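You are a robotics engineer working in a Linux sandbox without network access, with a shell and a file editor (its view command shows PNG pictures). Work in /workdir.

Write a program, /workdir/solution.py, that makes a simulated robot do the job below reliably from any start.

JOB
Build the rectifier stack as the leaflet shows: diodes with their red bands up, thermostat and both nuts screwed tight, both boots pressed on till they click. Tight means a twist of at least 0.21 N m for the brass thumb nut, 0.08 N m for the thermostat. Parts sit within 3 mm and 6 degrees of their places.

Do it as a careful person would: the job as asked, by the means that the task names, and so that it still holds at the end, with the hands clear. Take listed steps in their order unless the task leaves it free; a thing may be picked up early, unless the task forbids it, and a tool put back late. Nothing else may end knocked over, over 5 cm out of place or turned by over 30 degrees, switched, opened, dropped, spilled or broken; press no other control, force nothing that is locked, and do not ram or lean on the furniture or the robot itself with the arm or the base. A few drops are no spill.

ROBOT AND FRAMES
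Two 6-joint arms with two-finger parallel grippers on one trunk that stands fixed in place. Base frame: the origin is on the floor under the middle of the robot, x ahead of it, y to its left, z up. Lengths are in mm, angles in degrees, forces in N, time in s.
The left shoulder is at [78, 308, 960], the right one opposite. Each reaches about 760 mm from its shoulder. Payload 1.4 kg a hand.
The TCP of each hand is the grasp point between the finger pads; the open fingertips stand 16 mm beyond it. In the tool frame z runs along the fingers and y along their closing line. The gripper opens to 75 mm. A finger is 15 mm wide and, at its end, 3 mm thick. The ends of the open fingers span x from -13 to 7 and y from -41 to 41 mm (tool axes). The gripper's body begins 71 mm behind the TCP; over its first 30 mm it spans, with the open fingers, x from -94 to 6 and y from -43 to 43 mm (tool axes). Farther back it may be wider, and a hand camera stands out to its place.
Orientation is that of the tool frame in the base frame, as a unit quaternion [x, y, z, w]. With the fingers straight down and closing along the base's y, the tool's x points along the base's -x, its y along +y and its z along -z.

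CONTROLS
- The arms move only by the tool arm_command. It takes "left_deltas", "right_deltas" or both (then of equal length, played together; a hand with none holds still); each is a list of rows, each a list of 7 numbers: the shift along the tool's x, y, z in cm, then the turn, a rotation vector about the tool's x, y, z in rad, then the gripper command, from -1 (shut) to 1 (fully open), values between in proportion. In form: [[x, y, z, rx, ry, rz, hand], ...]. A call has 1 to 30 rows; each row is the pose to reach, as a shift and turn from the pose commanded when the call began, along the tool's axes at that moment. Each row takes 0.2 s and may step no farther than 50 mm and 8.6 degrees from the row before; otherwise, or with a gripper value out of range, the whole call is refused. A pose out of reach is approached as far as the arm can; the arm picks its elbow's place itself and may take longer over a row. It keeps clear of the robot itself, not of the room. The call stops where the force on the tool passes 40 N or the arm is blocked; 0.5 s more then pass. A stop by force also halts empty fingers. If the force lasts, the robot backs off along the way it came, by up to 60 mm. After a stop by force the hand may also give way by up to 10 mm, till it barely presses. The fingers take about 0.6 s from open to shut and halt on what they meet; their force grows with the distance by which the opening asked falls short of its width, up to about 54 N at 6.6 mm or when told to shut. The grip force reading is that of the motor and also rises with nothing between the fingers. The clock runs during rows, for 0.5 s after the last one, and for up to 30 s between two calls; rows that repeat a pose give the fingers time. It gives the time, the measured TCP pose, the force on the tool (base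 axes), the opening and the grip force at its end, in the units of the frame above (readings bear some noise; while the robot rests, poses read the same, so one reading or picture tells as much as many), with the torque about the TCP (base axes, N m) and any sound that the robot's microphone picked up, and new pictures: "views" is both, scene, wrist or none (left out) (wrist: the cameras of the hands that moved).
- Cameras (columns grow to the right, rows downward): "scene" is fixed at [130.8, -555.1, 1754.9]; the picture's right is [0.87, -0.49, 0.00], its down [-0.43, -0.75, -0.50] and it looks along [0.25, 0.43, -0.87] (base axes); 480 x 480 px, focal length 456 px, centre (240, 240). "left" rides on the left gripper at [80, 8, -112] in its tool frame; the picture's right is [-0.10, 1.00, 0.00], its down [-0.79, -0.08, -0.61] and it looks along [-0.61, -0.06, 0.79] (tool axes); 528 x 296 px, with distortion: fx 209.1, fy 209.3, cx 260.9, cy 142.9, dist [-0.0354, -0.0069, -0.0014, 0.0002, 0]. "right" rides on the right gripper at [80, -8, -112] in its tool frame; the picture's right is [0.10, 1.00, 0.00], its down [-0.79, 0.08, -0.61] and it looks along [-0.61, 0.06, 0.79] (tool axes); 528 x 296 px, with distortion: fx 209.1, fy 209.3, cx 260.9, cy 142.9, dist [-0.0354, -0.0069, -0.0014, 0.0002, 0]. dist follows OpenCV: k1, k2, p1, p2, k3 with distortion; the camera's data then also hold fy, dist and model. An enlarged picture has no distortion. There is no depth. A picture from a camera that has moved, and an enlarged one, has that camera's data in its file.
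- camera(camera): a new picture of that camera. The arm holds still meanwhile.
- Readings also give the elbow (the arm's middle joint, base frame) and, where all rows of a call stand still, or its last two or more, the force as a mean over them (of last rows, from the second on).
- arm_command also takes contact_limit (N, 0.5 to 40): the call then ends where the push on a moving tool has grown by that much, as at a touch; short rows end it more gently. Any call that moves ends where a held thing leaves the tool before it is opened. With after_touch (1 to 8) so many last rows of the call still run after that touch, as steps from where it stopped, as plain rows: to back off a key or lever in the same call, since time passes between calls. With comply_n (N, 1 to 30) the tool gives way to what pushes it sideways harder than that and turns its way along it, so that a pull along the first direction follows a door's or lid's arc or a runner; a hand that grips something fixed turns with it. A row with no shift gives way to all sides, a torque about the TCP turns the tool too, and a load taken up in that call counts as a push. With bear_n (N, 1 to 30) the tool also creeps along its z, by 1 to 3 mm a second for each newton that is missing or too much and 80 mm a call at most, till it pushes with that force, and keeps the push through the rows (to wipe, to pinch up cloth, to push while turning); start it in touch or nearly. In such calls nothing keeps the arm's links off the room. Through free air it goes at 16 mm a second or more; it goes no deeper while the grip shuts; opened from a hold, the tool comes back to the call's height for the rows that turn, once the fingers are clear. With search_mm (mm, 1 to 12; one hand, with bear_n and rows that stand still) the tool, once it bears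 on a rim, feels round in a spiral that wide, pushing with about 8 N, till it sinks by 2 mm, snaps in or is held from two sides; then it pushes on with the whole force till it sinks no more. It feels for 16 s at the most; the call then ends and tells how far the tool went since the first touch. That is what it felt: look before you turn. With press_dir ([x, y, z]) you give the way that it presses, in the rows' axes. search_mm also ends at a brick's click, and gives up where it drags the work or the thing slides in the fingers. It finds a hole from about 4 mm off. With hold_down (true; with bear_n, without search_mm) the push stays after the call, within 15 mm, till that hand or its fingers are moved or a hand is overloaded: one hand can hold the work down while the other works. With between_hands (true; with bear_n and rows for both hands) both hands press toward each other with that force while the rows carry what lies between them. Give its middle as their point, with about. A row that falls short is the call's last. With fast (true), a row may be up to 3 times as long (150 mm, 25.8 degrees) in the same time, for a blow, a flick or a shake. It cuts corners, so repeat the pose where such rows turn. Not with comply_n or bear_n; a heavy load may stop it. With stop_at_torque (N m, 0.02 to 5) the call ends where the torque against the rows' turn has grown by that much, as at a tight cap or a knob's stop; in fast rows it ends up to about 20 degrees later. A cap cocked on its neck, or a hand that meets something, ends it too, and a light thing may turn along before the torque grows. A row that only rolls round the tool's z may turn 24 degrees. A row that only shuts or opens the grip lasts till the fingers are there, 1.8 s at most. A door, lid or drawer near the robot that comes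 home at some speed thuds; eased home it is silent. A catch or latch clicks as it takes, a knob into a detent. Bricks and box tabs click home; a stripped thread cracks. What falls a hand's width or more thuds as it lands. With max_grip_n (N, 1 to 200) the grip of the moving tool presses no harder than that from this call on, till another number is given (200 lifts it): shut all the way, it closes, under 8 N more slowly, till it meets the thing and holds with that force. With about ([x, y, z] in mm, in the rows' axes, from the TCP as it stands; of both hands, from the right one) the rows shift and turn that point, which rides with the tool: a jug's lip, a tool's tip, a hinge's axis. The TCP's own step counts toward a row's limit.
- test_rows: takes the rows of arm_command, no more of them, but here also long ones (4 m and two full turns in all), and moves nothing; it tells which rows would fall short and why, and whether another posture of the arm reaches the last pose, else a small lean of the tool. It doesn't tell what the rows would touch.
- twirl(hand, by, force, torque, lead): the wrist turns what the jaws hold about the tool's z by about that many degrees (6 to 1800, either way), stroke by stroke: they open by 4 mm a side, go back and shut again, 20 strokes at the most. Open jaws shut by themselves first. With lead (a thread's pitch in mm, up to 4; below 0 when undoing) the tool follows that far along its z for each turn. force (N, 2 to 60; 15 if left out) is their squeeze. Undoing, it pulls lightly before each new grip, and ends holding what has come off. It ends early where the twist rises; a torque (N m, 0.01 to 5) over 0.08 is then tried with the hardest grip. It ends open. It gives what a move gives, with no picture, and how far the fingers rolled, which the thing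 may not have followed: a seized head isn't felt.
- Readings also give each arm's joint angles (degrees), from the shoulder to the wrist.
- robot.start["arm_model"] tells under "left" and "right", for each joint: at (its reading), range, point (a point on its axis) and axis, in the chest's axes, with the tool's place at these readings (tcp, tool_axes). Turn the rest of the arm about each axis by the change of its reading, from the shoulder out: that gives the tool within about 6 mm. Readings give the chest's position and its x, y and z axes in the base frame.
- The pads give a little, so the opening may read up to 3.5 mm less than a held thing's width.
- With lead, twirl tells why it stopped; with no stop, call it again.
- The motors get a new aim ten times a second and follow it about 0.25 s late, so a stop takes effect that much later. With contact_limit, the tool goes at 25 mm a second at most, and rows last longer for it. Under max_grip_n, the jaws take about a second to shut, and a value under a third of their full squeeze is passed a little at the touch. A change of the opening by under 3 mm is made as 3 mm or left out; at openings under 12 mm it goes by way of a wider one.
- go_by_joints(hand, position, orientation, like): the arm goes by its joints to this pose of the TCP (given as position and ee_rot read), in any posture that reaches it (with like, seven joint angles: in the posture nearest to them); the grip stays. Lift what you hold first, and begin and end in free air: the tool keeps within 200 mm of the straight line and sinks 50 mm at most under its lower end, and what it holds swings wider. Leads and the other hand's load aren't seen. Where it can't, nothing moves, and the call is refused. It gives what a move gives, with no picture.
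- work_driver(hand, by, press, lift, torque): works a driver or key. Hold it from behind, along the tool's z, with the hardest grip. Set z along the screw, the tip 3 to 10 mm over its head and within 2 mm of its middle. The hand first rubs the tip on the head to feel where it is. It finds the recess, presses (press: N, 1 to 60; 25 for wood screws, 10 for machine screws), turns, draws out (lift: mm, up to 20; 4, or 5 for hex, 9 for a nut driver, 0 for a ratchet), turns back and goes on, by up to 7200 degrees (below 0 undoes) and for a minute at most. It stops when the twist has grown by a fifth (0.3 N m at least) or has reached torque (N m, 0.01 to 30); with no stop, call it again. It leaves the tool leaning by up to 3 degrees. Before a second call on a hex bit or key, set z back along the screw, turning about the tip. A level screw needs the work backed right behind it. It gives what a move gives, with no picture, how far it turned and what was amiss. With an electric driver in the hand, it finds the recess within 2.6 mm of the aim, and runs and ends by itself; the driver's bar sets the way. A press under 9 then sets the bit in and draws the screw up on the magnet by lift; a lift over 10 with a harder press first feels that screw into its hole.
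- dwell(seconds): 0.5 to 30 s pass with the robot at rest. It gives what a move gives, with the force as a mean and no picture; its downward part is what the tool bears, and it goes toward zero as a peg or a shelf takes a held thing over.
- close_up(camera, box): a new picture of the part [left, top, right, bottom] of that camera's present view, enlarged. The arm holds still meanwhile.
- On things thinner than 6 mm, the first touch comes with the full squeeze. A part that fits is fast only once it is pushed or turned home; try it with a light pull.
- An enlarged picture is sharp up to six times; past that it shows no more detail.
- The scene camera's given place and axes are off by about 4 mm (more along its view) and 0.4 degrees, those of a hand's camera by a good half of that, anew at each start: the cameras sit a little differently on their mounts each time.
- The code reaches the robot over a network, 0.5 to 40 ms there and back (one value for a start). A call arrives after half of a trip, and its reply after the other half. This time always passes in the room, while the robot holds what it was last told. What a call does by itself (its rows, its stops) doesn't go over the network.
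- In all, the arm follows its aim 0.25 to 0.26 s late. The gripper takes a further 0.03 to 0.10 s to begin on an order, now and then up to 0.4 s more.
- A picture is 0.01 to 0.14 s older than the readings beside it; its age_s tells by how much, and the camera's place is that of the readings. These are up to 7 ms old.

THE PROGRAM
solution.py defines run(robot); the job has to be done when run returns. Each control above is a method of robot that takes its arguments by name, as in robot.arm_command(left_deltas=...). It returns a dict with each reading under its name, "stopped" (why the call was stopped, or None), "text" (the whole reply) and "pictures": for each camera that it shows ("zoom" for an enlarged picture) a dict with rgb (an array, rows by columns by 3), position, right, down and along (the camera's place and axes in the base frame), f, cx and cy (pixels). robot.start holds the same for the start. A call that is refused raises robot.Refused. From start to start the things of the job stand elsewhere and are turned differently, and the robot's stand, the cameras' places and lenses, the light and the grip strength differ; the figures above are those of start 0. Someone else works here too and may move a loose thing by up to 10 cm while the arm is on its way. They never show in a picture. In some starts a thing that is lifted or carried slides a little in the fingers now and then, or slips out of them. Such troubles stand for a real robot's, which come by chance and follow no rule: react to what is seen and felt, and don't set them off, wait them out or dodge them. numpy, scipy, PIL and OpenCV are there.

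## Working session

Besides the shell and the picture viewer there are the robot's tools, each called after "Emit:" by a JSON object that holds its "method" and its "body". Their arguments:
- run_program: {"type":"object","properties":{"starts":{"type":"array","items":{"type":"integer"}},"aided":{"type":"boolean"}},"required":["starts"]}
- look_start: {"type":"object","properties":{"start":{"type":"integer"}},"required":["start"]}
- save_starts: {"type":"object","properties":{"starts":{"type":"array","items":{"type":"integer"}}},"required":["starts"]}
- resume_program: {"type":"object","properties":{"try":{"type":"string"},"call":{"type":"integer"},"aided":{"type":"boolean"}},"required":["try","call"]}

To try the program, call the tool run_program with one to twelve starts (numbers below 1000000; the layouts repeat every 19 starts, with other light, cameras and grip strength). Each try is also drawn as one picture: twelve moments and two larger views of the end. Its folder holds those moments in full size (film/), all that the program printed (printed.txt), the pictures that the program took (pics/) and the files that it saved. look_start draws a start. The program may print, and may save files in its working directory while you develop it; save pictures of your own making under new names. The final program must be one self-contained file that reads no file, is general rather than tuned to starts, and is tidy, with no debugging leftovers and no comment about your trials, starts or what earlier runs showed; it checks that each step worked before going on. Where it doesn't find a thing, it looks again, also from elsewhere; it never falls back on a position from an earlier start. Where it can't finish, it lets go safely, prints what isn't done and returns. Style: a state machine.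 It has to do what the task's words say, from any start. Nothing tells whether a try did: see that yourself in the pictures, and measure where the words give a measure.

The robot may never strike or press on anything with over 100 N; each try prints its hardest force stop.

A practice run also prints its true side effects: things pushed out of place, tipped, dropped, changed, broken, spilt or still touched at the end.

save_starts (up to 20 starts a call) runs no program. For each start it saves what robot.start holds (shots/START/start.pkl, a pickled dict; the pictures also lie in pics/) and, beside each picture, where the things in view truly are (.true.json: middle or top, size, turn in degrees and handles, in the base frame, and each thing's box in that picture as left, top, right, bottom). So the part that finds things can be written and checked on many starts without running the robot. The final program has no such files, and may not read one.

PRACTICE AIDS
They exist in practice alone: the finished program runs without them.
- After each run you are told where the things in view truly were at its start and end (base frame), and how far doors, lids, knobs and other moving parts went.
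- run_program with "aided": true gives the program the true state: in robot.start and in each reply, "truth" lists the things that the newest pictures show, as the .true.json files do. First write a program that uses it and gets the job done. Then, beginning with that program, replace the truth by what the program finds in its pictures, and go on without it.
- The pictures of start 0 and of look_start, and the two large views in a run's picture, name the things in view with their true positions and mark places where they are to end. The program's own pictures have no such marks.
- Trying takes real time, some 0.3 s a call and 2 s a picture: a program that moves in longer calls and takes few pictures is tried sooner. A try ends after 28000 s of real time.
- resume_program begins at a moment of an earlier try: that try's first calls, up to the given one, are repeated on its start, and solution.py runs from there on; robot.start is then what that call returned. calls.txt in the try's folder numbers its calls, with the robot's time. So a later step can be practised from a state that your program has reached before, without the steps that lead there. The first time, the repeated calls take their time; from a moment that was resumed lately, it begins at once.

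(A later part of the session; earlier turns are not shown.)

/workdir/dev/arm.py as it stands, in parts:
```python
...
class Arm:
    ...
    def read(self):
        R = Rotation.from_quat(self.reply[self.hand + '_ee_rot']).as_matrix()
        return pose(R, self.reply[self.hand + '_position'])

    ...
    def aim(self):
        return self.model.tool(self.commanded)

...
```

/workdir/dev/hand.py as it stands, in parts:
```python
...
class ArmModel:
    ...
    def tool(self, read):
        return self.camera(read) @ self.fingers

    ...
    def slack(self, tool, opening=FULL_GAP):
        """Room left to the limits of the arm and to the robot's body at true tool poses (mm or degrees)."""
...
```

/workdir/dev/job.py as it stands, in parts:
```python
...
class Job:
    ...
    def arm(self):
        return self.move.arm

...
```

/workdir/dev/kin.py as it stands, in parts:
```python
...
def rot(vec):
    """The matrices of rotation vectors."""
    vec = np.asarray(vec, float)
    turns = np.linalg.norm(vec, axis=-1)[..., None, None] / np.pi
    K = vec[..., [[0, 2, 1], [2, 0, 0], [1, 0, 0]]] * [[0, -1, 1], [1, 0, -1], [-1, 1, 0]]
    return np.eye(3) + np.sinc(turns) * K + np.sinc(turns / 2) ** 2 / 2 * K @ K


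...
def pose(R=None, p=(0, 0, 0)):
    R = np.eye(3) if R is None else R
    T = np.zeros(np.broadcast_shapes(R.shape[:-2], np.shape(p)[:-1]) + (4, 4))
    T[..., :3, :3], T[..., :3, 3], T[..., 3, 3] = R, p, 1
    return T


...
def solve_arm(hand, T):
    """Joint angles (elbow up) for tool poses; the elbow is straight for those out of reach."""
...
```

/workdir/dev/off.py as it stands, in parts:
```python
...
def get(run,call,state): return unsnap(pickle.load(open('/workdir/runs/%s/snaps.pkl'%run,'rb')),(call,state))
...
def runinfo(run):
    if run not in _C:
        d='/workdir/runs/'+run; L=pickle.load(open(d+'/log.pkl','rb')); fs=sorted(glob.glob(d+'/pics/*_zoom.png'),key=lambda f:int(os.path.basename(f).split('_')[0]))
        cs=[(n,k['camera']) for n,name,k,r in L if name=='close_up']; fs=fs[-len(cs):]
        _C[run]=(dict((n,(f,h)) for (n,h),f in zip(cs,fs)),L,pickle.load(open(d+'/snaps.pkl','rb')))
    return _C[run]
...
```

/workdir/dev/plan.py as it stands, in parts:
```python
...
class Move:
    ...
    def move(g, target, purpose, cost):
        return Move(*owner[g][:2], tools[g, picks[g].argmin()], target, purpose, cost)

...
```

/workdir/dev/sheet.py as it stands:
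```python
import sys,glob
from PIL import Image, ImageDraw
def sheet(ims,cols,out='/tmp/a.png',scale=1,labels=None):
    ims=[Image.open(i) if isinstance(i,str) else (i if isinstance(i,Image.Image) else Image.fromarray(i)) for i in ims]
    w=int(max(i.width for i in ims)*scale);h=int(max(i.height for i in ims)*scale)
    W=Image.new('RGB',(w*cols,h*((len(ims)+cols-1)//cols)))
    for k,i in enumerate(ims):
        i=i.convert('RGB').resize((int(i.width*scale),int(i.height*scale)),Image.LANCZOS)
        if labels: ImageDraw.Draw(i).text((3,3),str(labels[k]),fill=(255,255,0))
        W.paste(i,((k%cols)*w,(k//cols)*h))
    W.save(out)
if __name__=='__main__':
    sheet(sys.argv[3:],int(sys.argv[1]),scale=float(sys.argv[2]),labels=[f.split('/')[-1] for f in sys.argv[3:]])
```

```bash
cd /workdir/dev; cat kin.py hand.py arm.py
```

```text
import copy
from collections import Counter
from enum import Enum, auto
from functools import partial
from itertools import product

import cv2
import numpy as np
from scipy.spatial.transform import Rotation

# ---------------------------------------------------------------- geometry

AHEAD, UP = np.array([1.0, 0.0, 0.0]), np.array([0.0, 0.0, 1.0])
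TABLE_Z = 730.0


def unit(v):
    v = np.asarray(v, float)
    return v / np.linalg.norm(v)


def ramp(x, a, b):
    return np.clip((x - a) / (b - a), 0, 1)


def rot(vec):
    """The matrices of rotation vectors."""
    vec = np.asarray(vec, float)
    turns = np.linalg.norm(vec, axis=-1)[..., None, None] / np.pi
    K = vec[..., [[0, 2, 1], [2, 0, 0], [1, 0, 0]]] * [[0, -1, 1], [1, 0, -1], [-1, 1, 0]]
    return np.eye(3) + np.sinc(turns) * K + np.sinc(turns / 2) ** 2 / 2 * K @ K


def rotvec(R):
    return Rotation.from_matrix(R).as_rotvec()


def rot_z(a):
    c, s = np.cos(a), np.sin(a)
    return np.array([[c, -s, 0], [s, c, 0], [0, 0, 1.0]])


def rot_y(a):
    c, s = np.cos(a), np.sin(a)
    return np.array([[c, 0, s], [0, 1.0, 0], [-s, 0, c]])


def rot_x(a):
    c, s = np.cos(a), np.sin(a)
    return np.array([[1.0, 0, 0], [0, c, -s], [0, s, c]])


def pose(R=None, p=(0, 0, 0)):
    R = np.eye(3) if R is None else R
    T = np.zeros(np.broadcast_shapes(R.shape[:-2], np.shape(p)[:-1]) + (4, 4))
    T[..., :3, :3], T[..., :3, 3], T[..., 3, 3] = R, p, 1
    return T


def inv(T):
    return pose(T[:3, :3].T, -T[:3, :3].T @ T[:3, 3])


def apply(T, pts):
    return np.asarray(pts, float) @ T[:3, :3].T + T[:3, 3]


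def apply_all(poses, pts):
    return np.asarray(pts, float) @ np.swapaxes(poses[..., :3, :3], -1, -2) + poses[..., None, :3, 3]


def shifted(T, d):
    return pose(T[..., :3, :3], T[..., :3, 3] + d)


DOWN = np.diag([-1.0, 1.0, -1.0])


def tool_rot(heading, lean=0.0, roll=0.0):
    """Fingers down, the camera looking along `heading`; `lean` tips the fingers that way."""
    return rot_z(heading) @ rot_y(-lean) @ rot_x(roll) @ DOWN


# -------------------------------------------------------------- kinematics

SIDE = {'left': 1.0, 'right': -1.0}
SHOULDER_Z = 960.0
UPPER_ARM = 264.0
FOREARM = float(np.hypot(245.0, 60.0))
FOREARM_BEND = float(np.arctan2(60.0, 245.0))
JOINT_LOW = np.radians([-148, -88, 2, -88, 2, -118])
JOINT_HIGH = np.radians([173, 118, 175, 88, 178, 118])
WRIST_IN_TOOL = np.array([-44.0, 0.0, -166.3])


def arm_base(hand):
    return np.array([60.0, 300.0 * SIDE[hand], SHOULDER_Z])


def reach(hand, point):
    """How far a point is from an arm's axis."""
    return np.linalg.norm((point - arm_base(hand))[..., :2], axis=-1)


def arm_chain(hand, q):
    """Joint points, joint axes and the tool's pose for six joint angles."""
    s = SIDE[hand]
    offsets = ((0, 0, 0), (20, 0, 0), (0, 0, 264), (245, 0, 60), (0, 0, -74), (0, 0, -35.3))
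    own_axes = np.array([(0, 0, -s), (0, 1, 0), (0, 1, 0), (0, 1, 0), (s, 0, 0), (0, 0, s)])
    turns = rot((q - np.radians([0, 0, 90, 90, 90, 0]))[..., None] * own_axes)
    R, p = np.eye(3), arm_base(hand)
    points, axes = [], []
    for k in range(6):
        p = p + R @ offsets[k]
        points.append(p)
        axes.append(R @ own_axes[k])
        R = R @ turns[..., k, :, :]
    return points, axes, pose(R @ DOWN, p + R @ [-44.0, 0, -131.0])


def solve_arm(hand, T):
    """Joint angles (elbow up) for tool poses; the elbow is straight for those out of reach."""
    s = SIDE[hand]
    wrist = T[..., :3, :3] @ WRIST_IN_TOOL + T[..., :3, 3] - arm_base(hand)
    azimuth = np.arctan2(wrist[..., 1], wrist[..., 0])
    c, n = np.cos(azimuth)[..., None], np.sin(azimuth)[..., None]
    R = T[..., :3, :3] @ DOWN
    ahead, across = c * R[..., 0, :] + n * R[..., 1, :], c * R[..., 1, :] - n * R[..., 0, :]
    pitch = np.arctan2(ahead[..., 2], R[..., 2, 2])
    roll = -np.arcsin(np.clip(across[..., 2], -1, 1))
    spin = np.arctan2(across[..., 0], across[..., 1])
    r = np.hypot(wrist[..., 0], wrist[..., 1]) - 20 + 74 * np.sin(pitch)
    z = wrist[..., 2] + 74 * np.cos(pitch)
    d = np.hypot(r, z)
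    elbow = np.arccos(np.clip((d * d - UPPER_ARM ** 2 - FOREARM ** 2) / (2 * UPPER_ARM * FOREARM), -1, 1))
    q2 = np.arctan2(r, z) - np.arctan2(FOREARM * np.sin(elbow), UPPER_ARM + FOREARM * np.cos(elbow))
    q3 = elbow + FOREARM_BEND
    return np.stack([-s * azimuth, q2, q3, pitch - q2 - q3 + np.pi, np.pi / 2 + s * roll, s * spin], -1)


def blend(A, B, t):
    """The pose at share t of the straight way from A to B."""
    return pose(A[:3, :3] @ rot(t * rotvec(A[:3, :3].T @ B[:3, :3])), A[:3, 3] + t * (B[:3, 3] - A[:3, 3]))


def apart(A, B):
    """Distance (mm) and angle (degrees) between two poses."""
    cos = (np.trace(A[:3, :3].T @ B[:3, :3]) - 1) / 2
    return np.linalg.norm(A[:3, 3] - B[:3, 3]), np.degrees(np.arccos(np.clip(cos, -1, 1)))

# ---------------------------------------------------------------- the hand

FULL_GAP = 75.0
EASY_ELBOW, STRETCHED_ELBOW = np.radians([35, 24])
PLATFORM = Shape().block(-400, 160, -445, 445, 795, 865)
DECK = Shape().block(-400, 150, -435, 435, 795, 860)


def camera_mount(hand):
    """The pose that the hand's camera is built to have in the tool frame."""
    s = SIDE[hand]
    along = unit([-0.609, -0.0596 * s, 0.7908])
    right = unit(np.cross([-0.787, -0.0772 * s, -0.612], along))
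    return pose(np.c_[right, np.cross(along, right), along], (79.6, 7.85 * s, -111.7 + 0.5 * s))


def hand_hulls(gap):
    """Convex pieces of the gripper (tool frame) for an opening."""
    profile = ((16.0, -5.5, 2.5), (-13.0, -34.0, 8.0), (-36.0, -56.0, 18.0), (-58.0, -78.0, 27.0))
    hulls = []
    for s in (-1, 1):
        cuts = [[(x, s * (gap / 2 + y), z) for x in (7.0, back) for y in (0, thick)] for z, back, thick in profile]
        hulls += [a + b for a, b in zip(cuts, cuts[1:])]
        hulls.append([(x, s * (gap / 2 + y), z) for x in (7, -94) for y in (-50, 27) for z in (-57, -72)])
    hulls.append([(x, y, z) for x in (7, -94) for y in (-48, 48) for z in (-68, -102)])
    return [np.array(h, float) for h in hulls]


def hand_balls(hand, gap):
    """Balls (x, y, z, radius; tool frame) that fill the fingers, the gripper, its camera and the wrist."""
    balls = []
    for s in (-1, 1):
        for z, r in ((14.5, 1.5), (11, 1.8), (7, 2.1), (2, 2.5), (-4, 3.1), (-11, 3.8), (-20, 5.4), (-32, 8), (-48, 11.5)):
            front, back = 6.5 - r, z - 21.5 + 1.4 * r
            for x in np.linspace(back, front, int(np.ceil((front - back) / (3.5 * r))) + 1):
                balls.append((x, s * (gap / 2 + r), z, r))
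        balls += [(x, s * (gap / 2 + 17), -64, 10) for x in (-3, -25, -47, -69, -85)]
    balls += [(x, y, -86, 20) for x in (-14, -44, -74) for y in (-26, 0, 26)]
    balls += [(-44, 0, -125, 34), (-44, 0, -172, 48)]
    balls += [(x, 8 * SIDE[hand], -116, r) for x, r in ((10, 7), (32, 7), (54, 7), (83, 16))]
    return np.array(balls, float)


def body_room(read, opening):
    """How much nearer to its own platform the robot would let the hand come, at poses as the motors read them."""
    half = opening / 2
    balls = np.array([(x, y, z, 17) for x in (-73, -4) for y in (-half - 28, half + 28) for z in (-46, -64)]
                     + [(85, 0, -126, 24), (-44, 0, -188, 32), (0, -half - 5, 16, 16), (0, half + 5, 16, 16)])
    return (PLATFORM.distance(apply_all(read, balls[:, :3])) - balls[:, 3]).min(-1)


def hand_mask(view, tool, gap, grow):
    """The pixels that the gripper hides; `tool` is its pose in the view's frame."""
    mask = np.zeros((view.height, view.width), np.uint8)
    for hull in hand_hulls(gap):
        px = view.project(apply(tool, hull))[0]
        cv2.fillConvexPoly(mask, cv2.convexHull(np.clip(px, -4000, 4000).round().astype(np.int32)), 1)
    k = 2 * int(np.ceil(grow * view.f / 140)) + 1
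    return cv2.dilate(mask, cv2.getStructuringElement(cv2.MORPH_ELLIPSE, (k, k))) > 0


# ------------------------------------------------------------- calibration


class ArmModel:
    """Where the camera and the fingers truly are for a pose that the motors read.

    The unknowns are six joint offsets, the sag of four joints under their load,
    the pose of the arm's foot and the pose of the camera on its mount.
    """

    USUAL = np.r_[np.zeros(6), 0.04, 0.05, 0.35, 0.8, 0, 0, 0, 0, -0.9, 0, np.zeros(6)]
    DOUBT = np.r_[0.8, 0.8, 0.8, 2.2, 2, 2.2, 0.05, 0.2, 0.4, 0.3, 5, 4, 4, 0.5, 0.7, 0.5, 2.5, 2.5, 3, 0.25, 0.25, 0.25]
    MASSES = np.array([0.0, 1.4, 1.0, 0.47, 0.4, 0.9])
    least_elbow = EASY_ELBOW

    def __init__(self, hand):
        self.hand = hand
        self.x = self.USUAL.copy()
        self.mount = camera_mount(hand)
        self.fingers = inv(self.mount)

    def loads(self, q):
        """Gravity's torque on each joint (N m)."""
        p, axes, T = map(np.array, arm_chain(self.hand, q))
        middles = np.array([p[1], (p[1] + p[2]) / 2, (p[2] + p[3]) / 2, p[4], p[5], apply(T, [-44, 0, -90])])
        mass = np.cumsum(self.MASSES[::-1])[::-1, None]
        lever = np.cumsum((self.MASSES[:, None] * middles)[::-1], 0)[::-1] - mass * p
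        return 0.00981 * (axes[:, 1] * lever[:, 0] - axes[:, 0] * lever[:, 1])

    def bend(self, q):
        return np.radians(self.x[:6] + np.r_[0, self.x[6:10], 0] * self.loads(q))

    def foot(self):
        return twist(np.eye(4), np.r_[self.x[10:13], np.radians(self.x[13:16])], arm_base(self.hand))

    def lens(self):
        return self.mount @ pose(rot(np.radians(self.x[19:22])), self.x[16:19])

    def camera(self, read):
        """The true pose of the camera for a tool pose as read."""
        q = solve_arm(self.hand, read)
        return self.foot() @ arm_chain(self.hand, q + self.bend(q))[2] @ self.lens()

    def tool(self, read):
        return self.camera(read) @ self.fingers

    def flange(self, tool):
        """The poses to solve the arm for, to have the fingers truly at `tool`."""
        return inv(self.foot()) @ tool @ inv(self.lens() @ self.fingers)

    def command(self, tool):
        """The pose to command, to have the fingers truly at `tool`; short of it where the elbow would get too straight."""
        q = solve_arm(self.hand, self.flange(tool))
        q = q - self.bend(q - self.bend(q))
        return arm_chain(self.hand, q + max(self.least_elbow - q[2], 0) * np.array([0, -0.5, 1, -0.5, 0, 0]))[2]

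    def nodded(self, tool, degrees):
        """A tool pose with the wrist bent down farther."""
        q = solve_arm(self.hand, self.command(tool))
        return self.tool(arm_chain(self.hand, q + np.radians([0, 0, 0, degrees, 0, 0]))[2])

    def slack(self, tool, opening=FULL_GAP):
        """Room left to the limits of the arm and to the robot's body at true tool poses (mm or degrees)."""
        q = solve_arm(self.hand, self.flange(tool)) - np.radians(self.x[:6])
        q_room = np.degrees(np.minimum(q - JOINT_LOW, JOINT_HIGH - q))
        q_room[..., 3] -= 8 * ramp(np.abs(q[..., 5]), 0.35, 1.05) * (q[..., 3] > 0)
        elbow = 2 * np.degrees(q[..., 2] - self.least_elbow) + 3
        body = body_room(arm_chain(self.hand, q)[2], opening) - 3
        return np.min([elbow, q_room.min(-1), body], 0)

    def sensitivity(self, read, point):
        """How a point that rides with the camera shifts and turns with each unknown."""
        q = solve_arm(self.hand, read)
        p, axes, T = map(np.array, arm_chain(self.hand, q + self.bend(q)))
        camera = T @ self.lens()

        def turns(axis, origin):
            return np.radians(np.c_[np.cross(axis, point - origin), axis])

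        joints = turns(axes, p)
        return np.vstack([joints, (joints * self.loads(q)[:, None])[1:5],
                          np.eye(3, 6), turns(np.eye(3), arm_base(self.hand)),
                          np.c_[camera[:3, :3].T, np.zeros((3, 3))], turns(camera[:3, :3].T, camera[:3, 3])]).T


class Calibration:
    """Estimates both arms' models, and the base's pose, from pictures of the base."""

    NOISE = np.diag(np.r_[[0.6] * 3, np.radians([0.13] * 3)] ** 2)

    def __init__(self, models, base):
        self.models, self.base, self.sightings = models, base, []
        self.n = len(ArmModel.USUAL)
        self.prior = np.diag(1 / np.r_[ArmModel.DOUBT, ArmModel.DOUBT, 60, 60, 0.3] ** 2)
        self.cov = np.linalg.inv(self.prior)

    def top(self):
        return apply(self.base, [0, 0, PLATE_Z])

    def slope(self, hand, read):
        """How the base's pose as seen, less its pose as assumed, changes with each unknown."""
        J = np.zeros((6, 2 * self.n + 3))
        first = self.n * list(SIDE).index(hand)
        J[:, first:first + self.n] = self.models[hand].sensitivity(read, self.top())
        J[[0, 1, 5], [-3, -2, -1]] = -1
        return J

    def doubt(self, hand, read):
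        """Standard deviations (mm, degrees) of where a picture from that pose will show the base."""
        J = self.slope(hand, read)
        return np.sqrt(np.diag(J @ self.cov @ J.T + self.NOISE)) * np.repeat([1, 180 / np.pi], 3)

    def gain(self, hand, read, noise):
        J = self.slope(hand, read)
        return np.linalg.slogdet(np.eye(6) + np.linalg.solve(noise + self.NOISE, J @ self.cov @ J.T))[1]

    def add(self, hand, view, fit):
        self.sightings.append((hand, view.read, inv(view.T) @ fit.T, 4 * fit.cov + self.NOISE))
        for _ in range(3):
            self.improve()

    def improve(self):
        H = self.prior.copy()
        g = self.prior @ np.concatenate([m.USUAL - m.x for m in self.models.values()] + [np.zeros(3)])
        for hand, read, seen, cov in self.sightings:
            T = self.models[hand].camera(read) @ seen
            error = np.r_[apply(T, [0, 0, PLATE_Z]) - self.top(), rotvec(T[:3, :3] @ self.base[:3, :3].T)]
            W = np.linalg.inv(cov)
            W = W / max(1.0, error @ W @ error / 25) ** (0.5 if len(self.sightings) < 6 else 1.0)
            J = self.slope(hand, read)
            H += J.T @ W @ J
            g -= J.T @ W @ error
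        self.cov = np.linalg.inv(H)
        step = self.cov @ g
        for k, model in enumerate(self.models.values()):
            model.x = model.x + step[k * self.n:(k + 1) * self.n]
        self.base = twist(self.base, np.array([step[-3], step[-2], 0, 0, 0, step[-1]]), self.top())


def finger_shape(gap):
    """The outline of both fingertips as the hand's camera sees it (tool frame)."""
    outer = ((6.5, 2.4, 15.6), (6.5, 2.95, 13.5), (6.5, 4.68, 4), (6.5, 6.42, -6), (6.5, 8.1, -14))
    back = ((5, -0.19, 16), (-5.5, -0.15, 16), (-13, -0.12, 8.5), (-25, 0.35, -4))
    end = ((6.5, 0.2, 15.15), (6.5, 1.0, 15.9), (6.5, 1.9, 16))
    shape = Shape()
    for s in (-1, 1):
        for chain in (outer, back, end):
            pts = [(x, s * (gap / 2 + y), z) for x, y, z in chain]
            shape.lines += list(zip(pts, pts[1:]))
    return shape

# ------------------------------------------------------------------ an arm

SWING_REACH = 470.0


class Trouble(Exception):
    """Something went other than planned, and the state at hand can't mend it."""


class Arm:
    """One arm. Its methods take true poses of the fingers."""

    def __init__(self, robot, hand):
        self.robot, self.hand, self.side = robot, hand, SIDE[hand]
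        self.model = ArmModel(hand)
        self.reply = robot.start
        self.commanded = self.read()
        self.opening = self.gap
        self.adrift = False
        self.hold = None
        self.lags = []
        self.lens = robot.start['pictures'][hand]
        self.balance = np.ones(3, np.float32)

    def read(self):
        R = Rotation.from_quat(self.reply[self.hand + '_ee_rot']).as_matrix()
        return pose(R, self.reply[self.hand + '_position'])

    @property
    def gap(self):
        return float(self.reply[self.hand + '_finger_gap'])

    @property
    def force(self):
        return np.array(self.reply[self.hand + '_force'], float)

    @property
    def torque(self):
        return np.array(self.reply[self.hand + '_wrist_torque'], float)

    @property
    def tool(self):
        return self.model.tool(self.read())

    @property
    def aim(self):
        return self.model.tool(self.commanded)

    def play(self, commands, openings=None, **options):
        """One call with these poses (as the motors read them); gives why it stopped, if it did."""
        openings = [self.opening] * len(commands) if openings is None else openings
        back = inv(self.commanded)
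        rows = []
        for T, opening in zip(commands, openings):
            D = back @ T
            grip = np.clip(2 * opening / FULL_GAP - 1, -1, 1)
            rows.append([float(v) for v in (*D[:3, 3] / 10, *rotvec(D[:3, :3]), grip)])
        self.reply = self.robot.arm_command(**{self.hand + '_deltas': rows}, **options)
        self.opening = openings[-1]
        stopped, short = self.reply['stopped'], 'out of reach' in self.reply['text']
        if short and max(np.divide(apart(self.read(), commands[-1]), (9, 4))) > 1:
            stopped = stopped or 'the pose is out of reach'
        self.commanded = self.read() if stopped else commands[-1]
        self.adrift |= bool(stopped or short)
        if stopped and 'left the tool' in stopped:
            raise Trouble('a part slipped out of the fingers')
        return stopped

    def anchor(self):
        """In free air, set the command anew where a call has shifted it by an unknown amount."""
        if self.adrift:
            T = self.read()
            try:
                self.reply = self.robot.go_by_joints(hand=self.hand, position=T[:3, 3].tolist(),
                                                     orientation=Rotation.from_matrix(T[:3, :3]).as_quat().tolist(),
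                                                     like=list(self.reply[self.hand + '_joint angles']))
            except self.robot.Refused:
                return
            self.commanded, self.adrift = T, False

    def heard(self, sound):
        return any(line.startswith('heard') and sound in line for line in self.reply['text'].split('\n'))

    def run(self, commands, **options):
        """Play any number of rows, split where they step too far."""
        rows, last = [], self.commanded
        for T in commands:
            d, a = apart(last, T)
            pieces = int(max(np.ceil(d / 48), np.ceil(a / 8.3), 1))
            rows += [blend(last, T, (k + 1) / pieces) for k in range(pieces)]
            last = T
        while rows:
            count = next((k for k, T in enumerate(rows[:30]) if apart(self.commanded, T)[1] > 160), 30)
            stopped = self.play(rows[:count], **options)
            if stopped:
                return stopped
            rows = rows[count:]
        return None

    def rows(self, tools, step):
        """Commands that pass through the tool poses at an even pace, easing in and out."""
        cost = np.cumsum([0] + [max(d / step, a / min(7.0, step / 2), 1e-6) for d, a in map(apart, tools, tools[1:])])
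        n = int(np.ceil(cost[-1]))
        marks = np.linspace(0, 1, n + 1)[1:] if n < 3 else np.r_[0.4, np.linspace(1.2, n - 0.2, n), n + 0.6, n + 1] / (n + 1)
        places = np.minimum(np.interp(marks * cost[-1], cost, np.arange(len(tools))), len(tools) - 1 - 1e-9)
        return [self.model.command(blend(tools[int(k)], tools[int(k) + 1], k % 1)) for k in places]

    def arc(self, tool, count=16):
        """The tool poses on the way to a pose when each joint turns evenly; but the arm swings round only while it is drawn in."""
        q0, q1 = solve_arm(self.hand, self.commanded), solve_arm(self.hand, self.model.command(tool))
        r0, r1 = (reach(self.hand, T[:3, 3]) for T in (self.aim, tool))
        share = np.clip((SWING_REACH - min(r0, r1)) / (abs(r1 - r0) + 1), 0.3, 1) if abs(q1[0] - q0[0]) > 0.15 else 1
        shares = np.linspace(np.zeros(6), np.ones(6), count)
        shares[:, 0] = ramp(shares[:, 0], 0, share) if r1 > r0 else ramp(shares[:, 0], 1 - share, 1)
        return np.array([self.model.tool(arm_chain(self.hand, q)[2]) for q in (q0 + shares * (q1 - q0))[:-1]] + [tool])

    def over(self, tool, height):
        """The pose above another, and as little ahead of it as the robot's platform asks for."""
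        options = shifted(tool, height * UP + np.outer(np.arange(0, 13, 2), AHEAD))
        return options[np.argmax(self.model.slack(options, self.opening) > 1)]

    def swing(self, tool, step=40.0):
        self.anchor()
        return self.run(self.rows(self.arc(tool), step))

    def line(self, tool, step=20.0, **options):
        """Go straight to a pose."""
        return self.run(self.rows([self.aim, tool], step), **options)

    def rise(self, height, step=12.0):
        return self.line(self.over(self.aim, height), step)

    def note_lag(self):
        """In free air, note how far the fingers have come to rest from their aim."""
        tool, aim = self.tool, self.aim
        self.lags = self.lags[-3:] + [np.r_[tool[:3, 3] - aim[:3, 3], rotvec(tool[:3, :3] @ aim[:3, :3].T)]]

    def toward(self, tool):
        """The aim that puts the fingers at a pose if they trail it as they have lately."""
        return twist(tool, -np.mean(self.lags, 0), tool[:3, 3])

    def grip(self, opening, **options):
        """Move the fingers and wait for them."""
        self.play([self.commanded] * 3, [opening] * 3, **options)
        return self.gap

    def picture(self, points=None, margin=12.0, grow=1.5):
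        """A view enlarged to the given points and a margin (mm) round them; else of all above the gripper."""
        height, width = self.lens['rgb'].shape[:2]
        centre, f = np.array([self.lens['cx'], self.lens['cy']]), self.lens['f']
        low, high = centre + f * np.array([-0.93, -0.68]), centre + f * np.array([0.93, 0.36])
        if points is not None:
            c = apply(inv(self.model.camera(self.read())), points)
            depth = np.maximum(c[:, 2:], 30)
            xy = np.clip(c[:, :2] / depth, -1.3, 1.3)
            px = centre + f * xy * (1 + self.lens['dist'][0] * (xy ** 2).sum(1, keepdims=True))
            low, high = (np.clip(v, 0, (width, centre[1] + 0.4 * f)) for v in
                         ((px - f * margin / depth).min(0), (px + f * margin / depth).max(0)))
        size = np.array([width, height], float)
        half = size * np.clip(((high - low) / size).max(), 1 / 5.5, 1) / 2
        middle = np.clip((low + high) / 2, half, size - half)
        box = [float(v) for v in (*(middle - half), *(middle + half))]
        shot = self.robot.close_up(camera=self.hand, box=box)['pictures']['zoom']
        u, _, vt = np.linalg.svd(np.c_[shot['right'], shot['down'], shot['along']])
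        read = pose(u @ vt, shot['position']) @ inv(self.model.mount)
        view = View(shot, self.model.camera(read))
        view.read, view.arm = read, self
        view.blocked = hand_mask(view, view.T @ self.model.fingers, self.gap, grow)
        return view


def polar_pose(hand, azimuth, radius, z, lean=0.0, turn=0.0):
    """A tool pose by its bearing (degrees, outward positive) and distance from the arm's axis."""
    a = np.radians(azimuth) * SIDE[hand]
    p = arm_base(hand) + radius * np.array([np.cos(a), np.sin(a), 0])
    return pose(tool_rot(a + np.radians(turn), np.radians(lean)), (p[0], p[1], z))
```

```bash
cd /workdir/dev; cat > /tmp/a1.py <<'E'
exec(open('/workdir/dev/off.py').read())
run='042_start133'
P,L,S=runinfo(run)
job=get(run,147,'INSPECT'); arm=job.arm
np.set_printoptions(precision=1,suppress=True,linewidth=150)
print('aim',arm.aim[:3,3],'move',job.move.tool[:3,3], np.degrees(arm.model.least_elbow))
for n,name,k,r in L:
    if n==148:
        print(r['text'][:900])
        rows=np.array(k['right_deltas'])
        for row in rows:
            T=arm.commanded@pose(rot(row[3:6]),row[:3]*10)
            t=arm.model.tool(T)
            print(t[:3,3],np.degrees(solve_arm('right',T)), arm.model.slack(t[None],36))
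E
python3 /tmp/a1.py; ls ../runs/042_start133/ | grep -E "o01(4|5)"; cat ../runs/042_start133/calls.txt | sed -n 140,152p | cut -c1-200
```

```text
aim [ 502.8 -380.1  930. ] move [ 722.5 -258.9  746. ] 24.000000000000004
time: 319.3
left_position: [136.8, 542.5, 1001.4]
left_ee_rot: [-0.604, 0.797, 0.006, -0.022]
left_force: [0.9, 0.2, 1.5]
left_wrist_torque: [0.03, -0.02, -0.01]
left_finger_gap: 21.7
left_grip_force: 0.0
left_joint angles: [-71.7, 7.4, 0.0, 92.2, 82.1, 92.0, 2.7]
left_elbow: [77.0, 351.1, 1221.9]
right_position: [710.3, -252.9, 768.2]
right_ee_rot: [-0.319, 0.843, 0.179, 0.394]
right_force: [0.6, -1.1, 0.6]
right_wrist_torque: [0.0, -0.06, -0.04]
right_finger_gap: 36.0
right_grip_force: 0.1
right_joint angles: [-2.7, 83.7, 0.0, 25.9, 30.4, 54.7, -31.0]
right_elbow: [342.1, -313.1, 989.0]
right joints allow a turn about the tool's z of: [0.0, -80.0]
chest position: [0.1, -0.0, 960.0]
chest axes: [[1.0, 0.0, -0.0001], [0.0, 1.0, 0.0], [0.0001, 0.0, 1.0]]
stops so far: 1, the hardest at 40 N
stopped in row 15 (right hand): the force on the tool passed its limit at 40 N (the readings are fr
[ 502.8 -380.1  930. ] [-9.9 46.5 48.6 74.3 87.8  0.1] [13.6]
[ 513.5 -376.9  923.3] [-9.6 47.8 47.8 72.5 86.6 -1.1] [15.3]
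[ 534.9 -370.2  910.1] [-9.  50.5 45.9 69.1 84.2 -3.4] [18.8]
[ 559.7 -361.4  894.5] [-8.3 53.7 43.7 64.9 81.3 -6.3] [22.9]
[ 583.2 -352.   879.6] [-7.6 56.9 41.6 60.7 78.4 -9.2] [27.]
[ 605.5 -342.2  865.5] [ -6.9  60.1  39.4  56.7  75.5 -12. ] [31.1]
[ 626.2 -331.8  852.1] [ -6.3  63.1  37.4  52.6  72.8 -14.7] [30.6]
[ 645.6 -321.1  839.3] [ -5.6  66.2  35.2  48.7  70.  -17.4] [26.3]
[ 663.5 -309.9  827.4] [ -4.9  69.2  33.3  44.7  67.3 -20.1] [22.4]
[ 679.9 -298.4  816.1] [ -4.3  72.2  31.2  40.9  64.6 -22.8] [18.3]
[ 694.7 -286.5  806.8] [ -3.7  75.1  29.   37.3  61.9 -25.4] [13.9]
[ 708.  -274.4  802.1] [ -3.   77.9  26.   34.6  59.3 -28. ] [7.9]
[ 717.9 -264.1  797.8] [ -2.5  80.1  24.1  31.9  57.1 -30.1] [4.1]
[ 722.2 -258.9  794.1] [ -2.2  80.9  24.   30.   56.  -31.2] [3.9]
[ 722.5 -258.9  784. ] [ -2.2  81.7  24.7  28.6  56.  -31.2] [5.2]
o0142_look_at.jpg
o0158_look_at.jpg
140 288.0 s go_by_joints
141 294.1 s arm_command
142 294.1 s close_up
143 297.4 s close_up
144 301.3 s arm_command
145 301.3 s close_up
146 304.1 s arm_command
147 304.2 s close_up
148 319.3 s arm_command
149 320.4 s arm_command
150 322.4 s arm_command
151 323.2 s go_by_joints
152 323.2 s close_up
```

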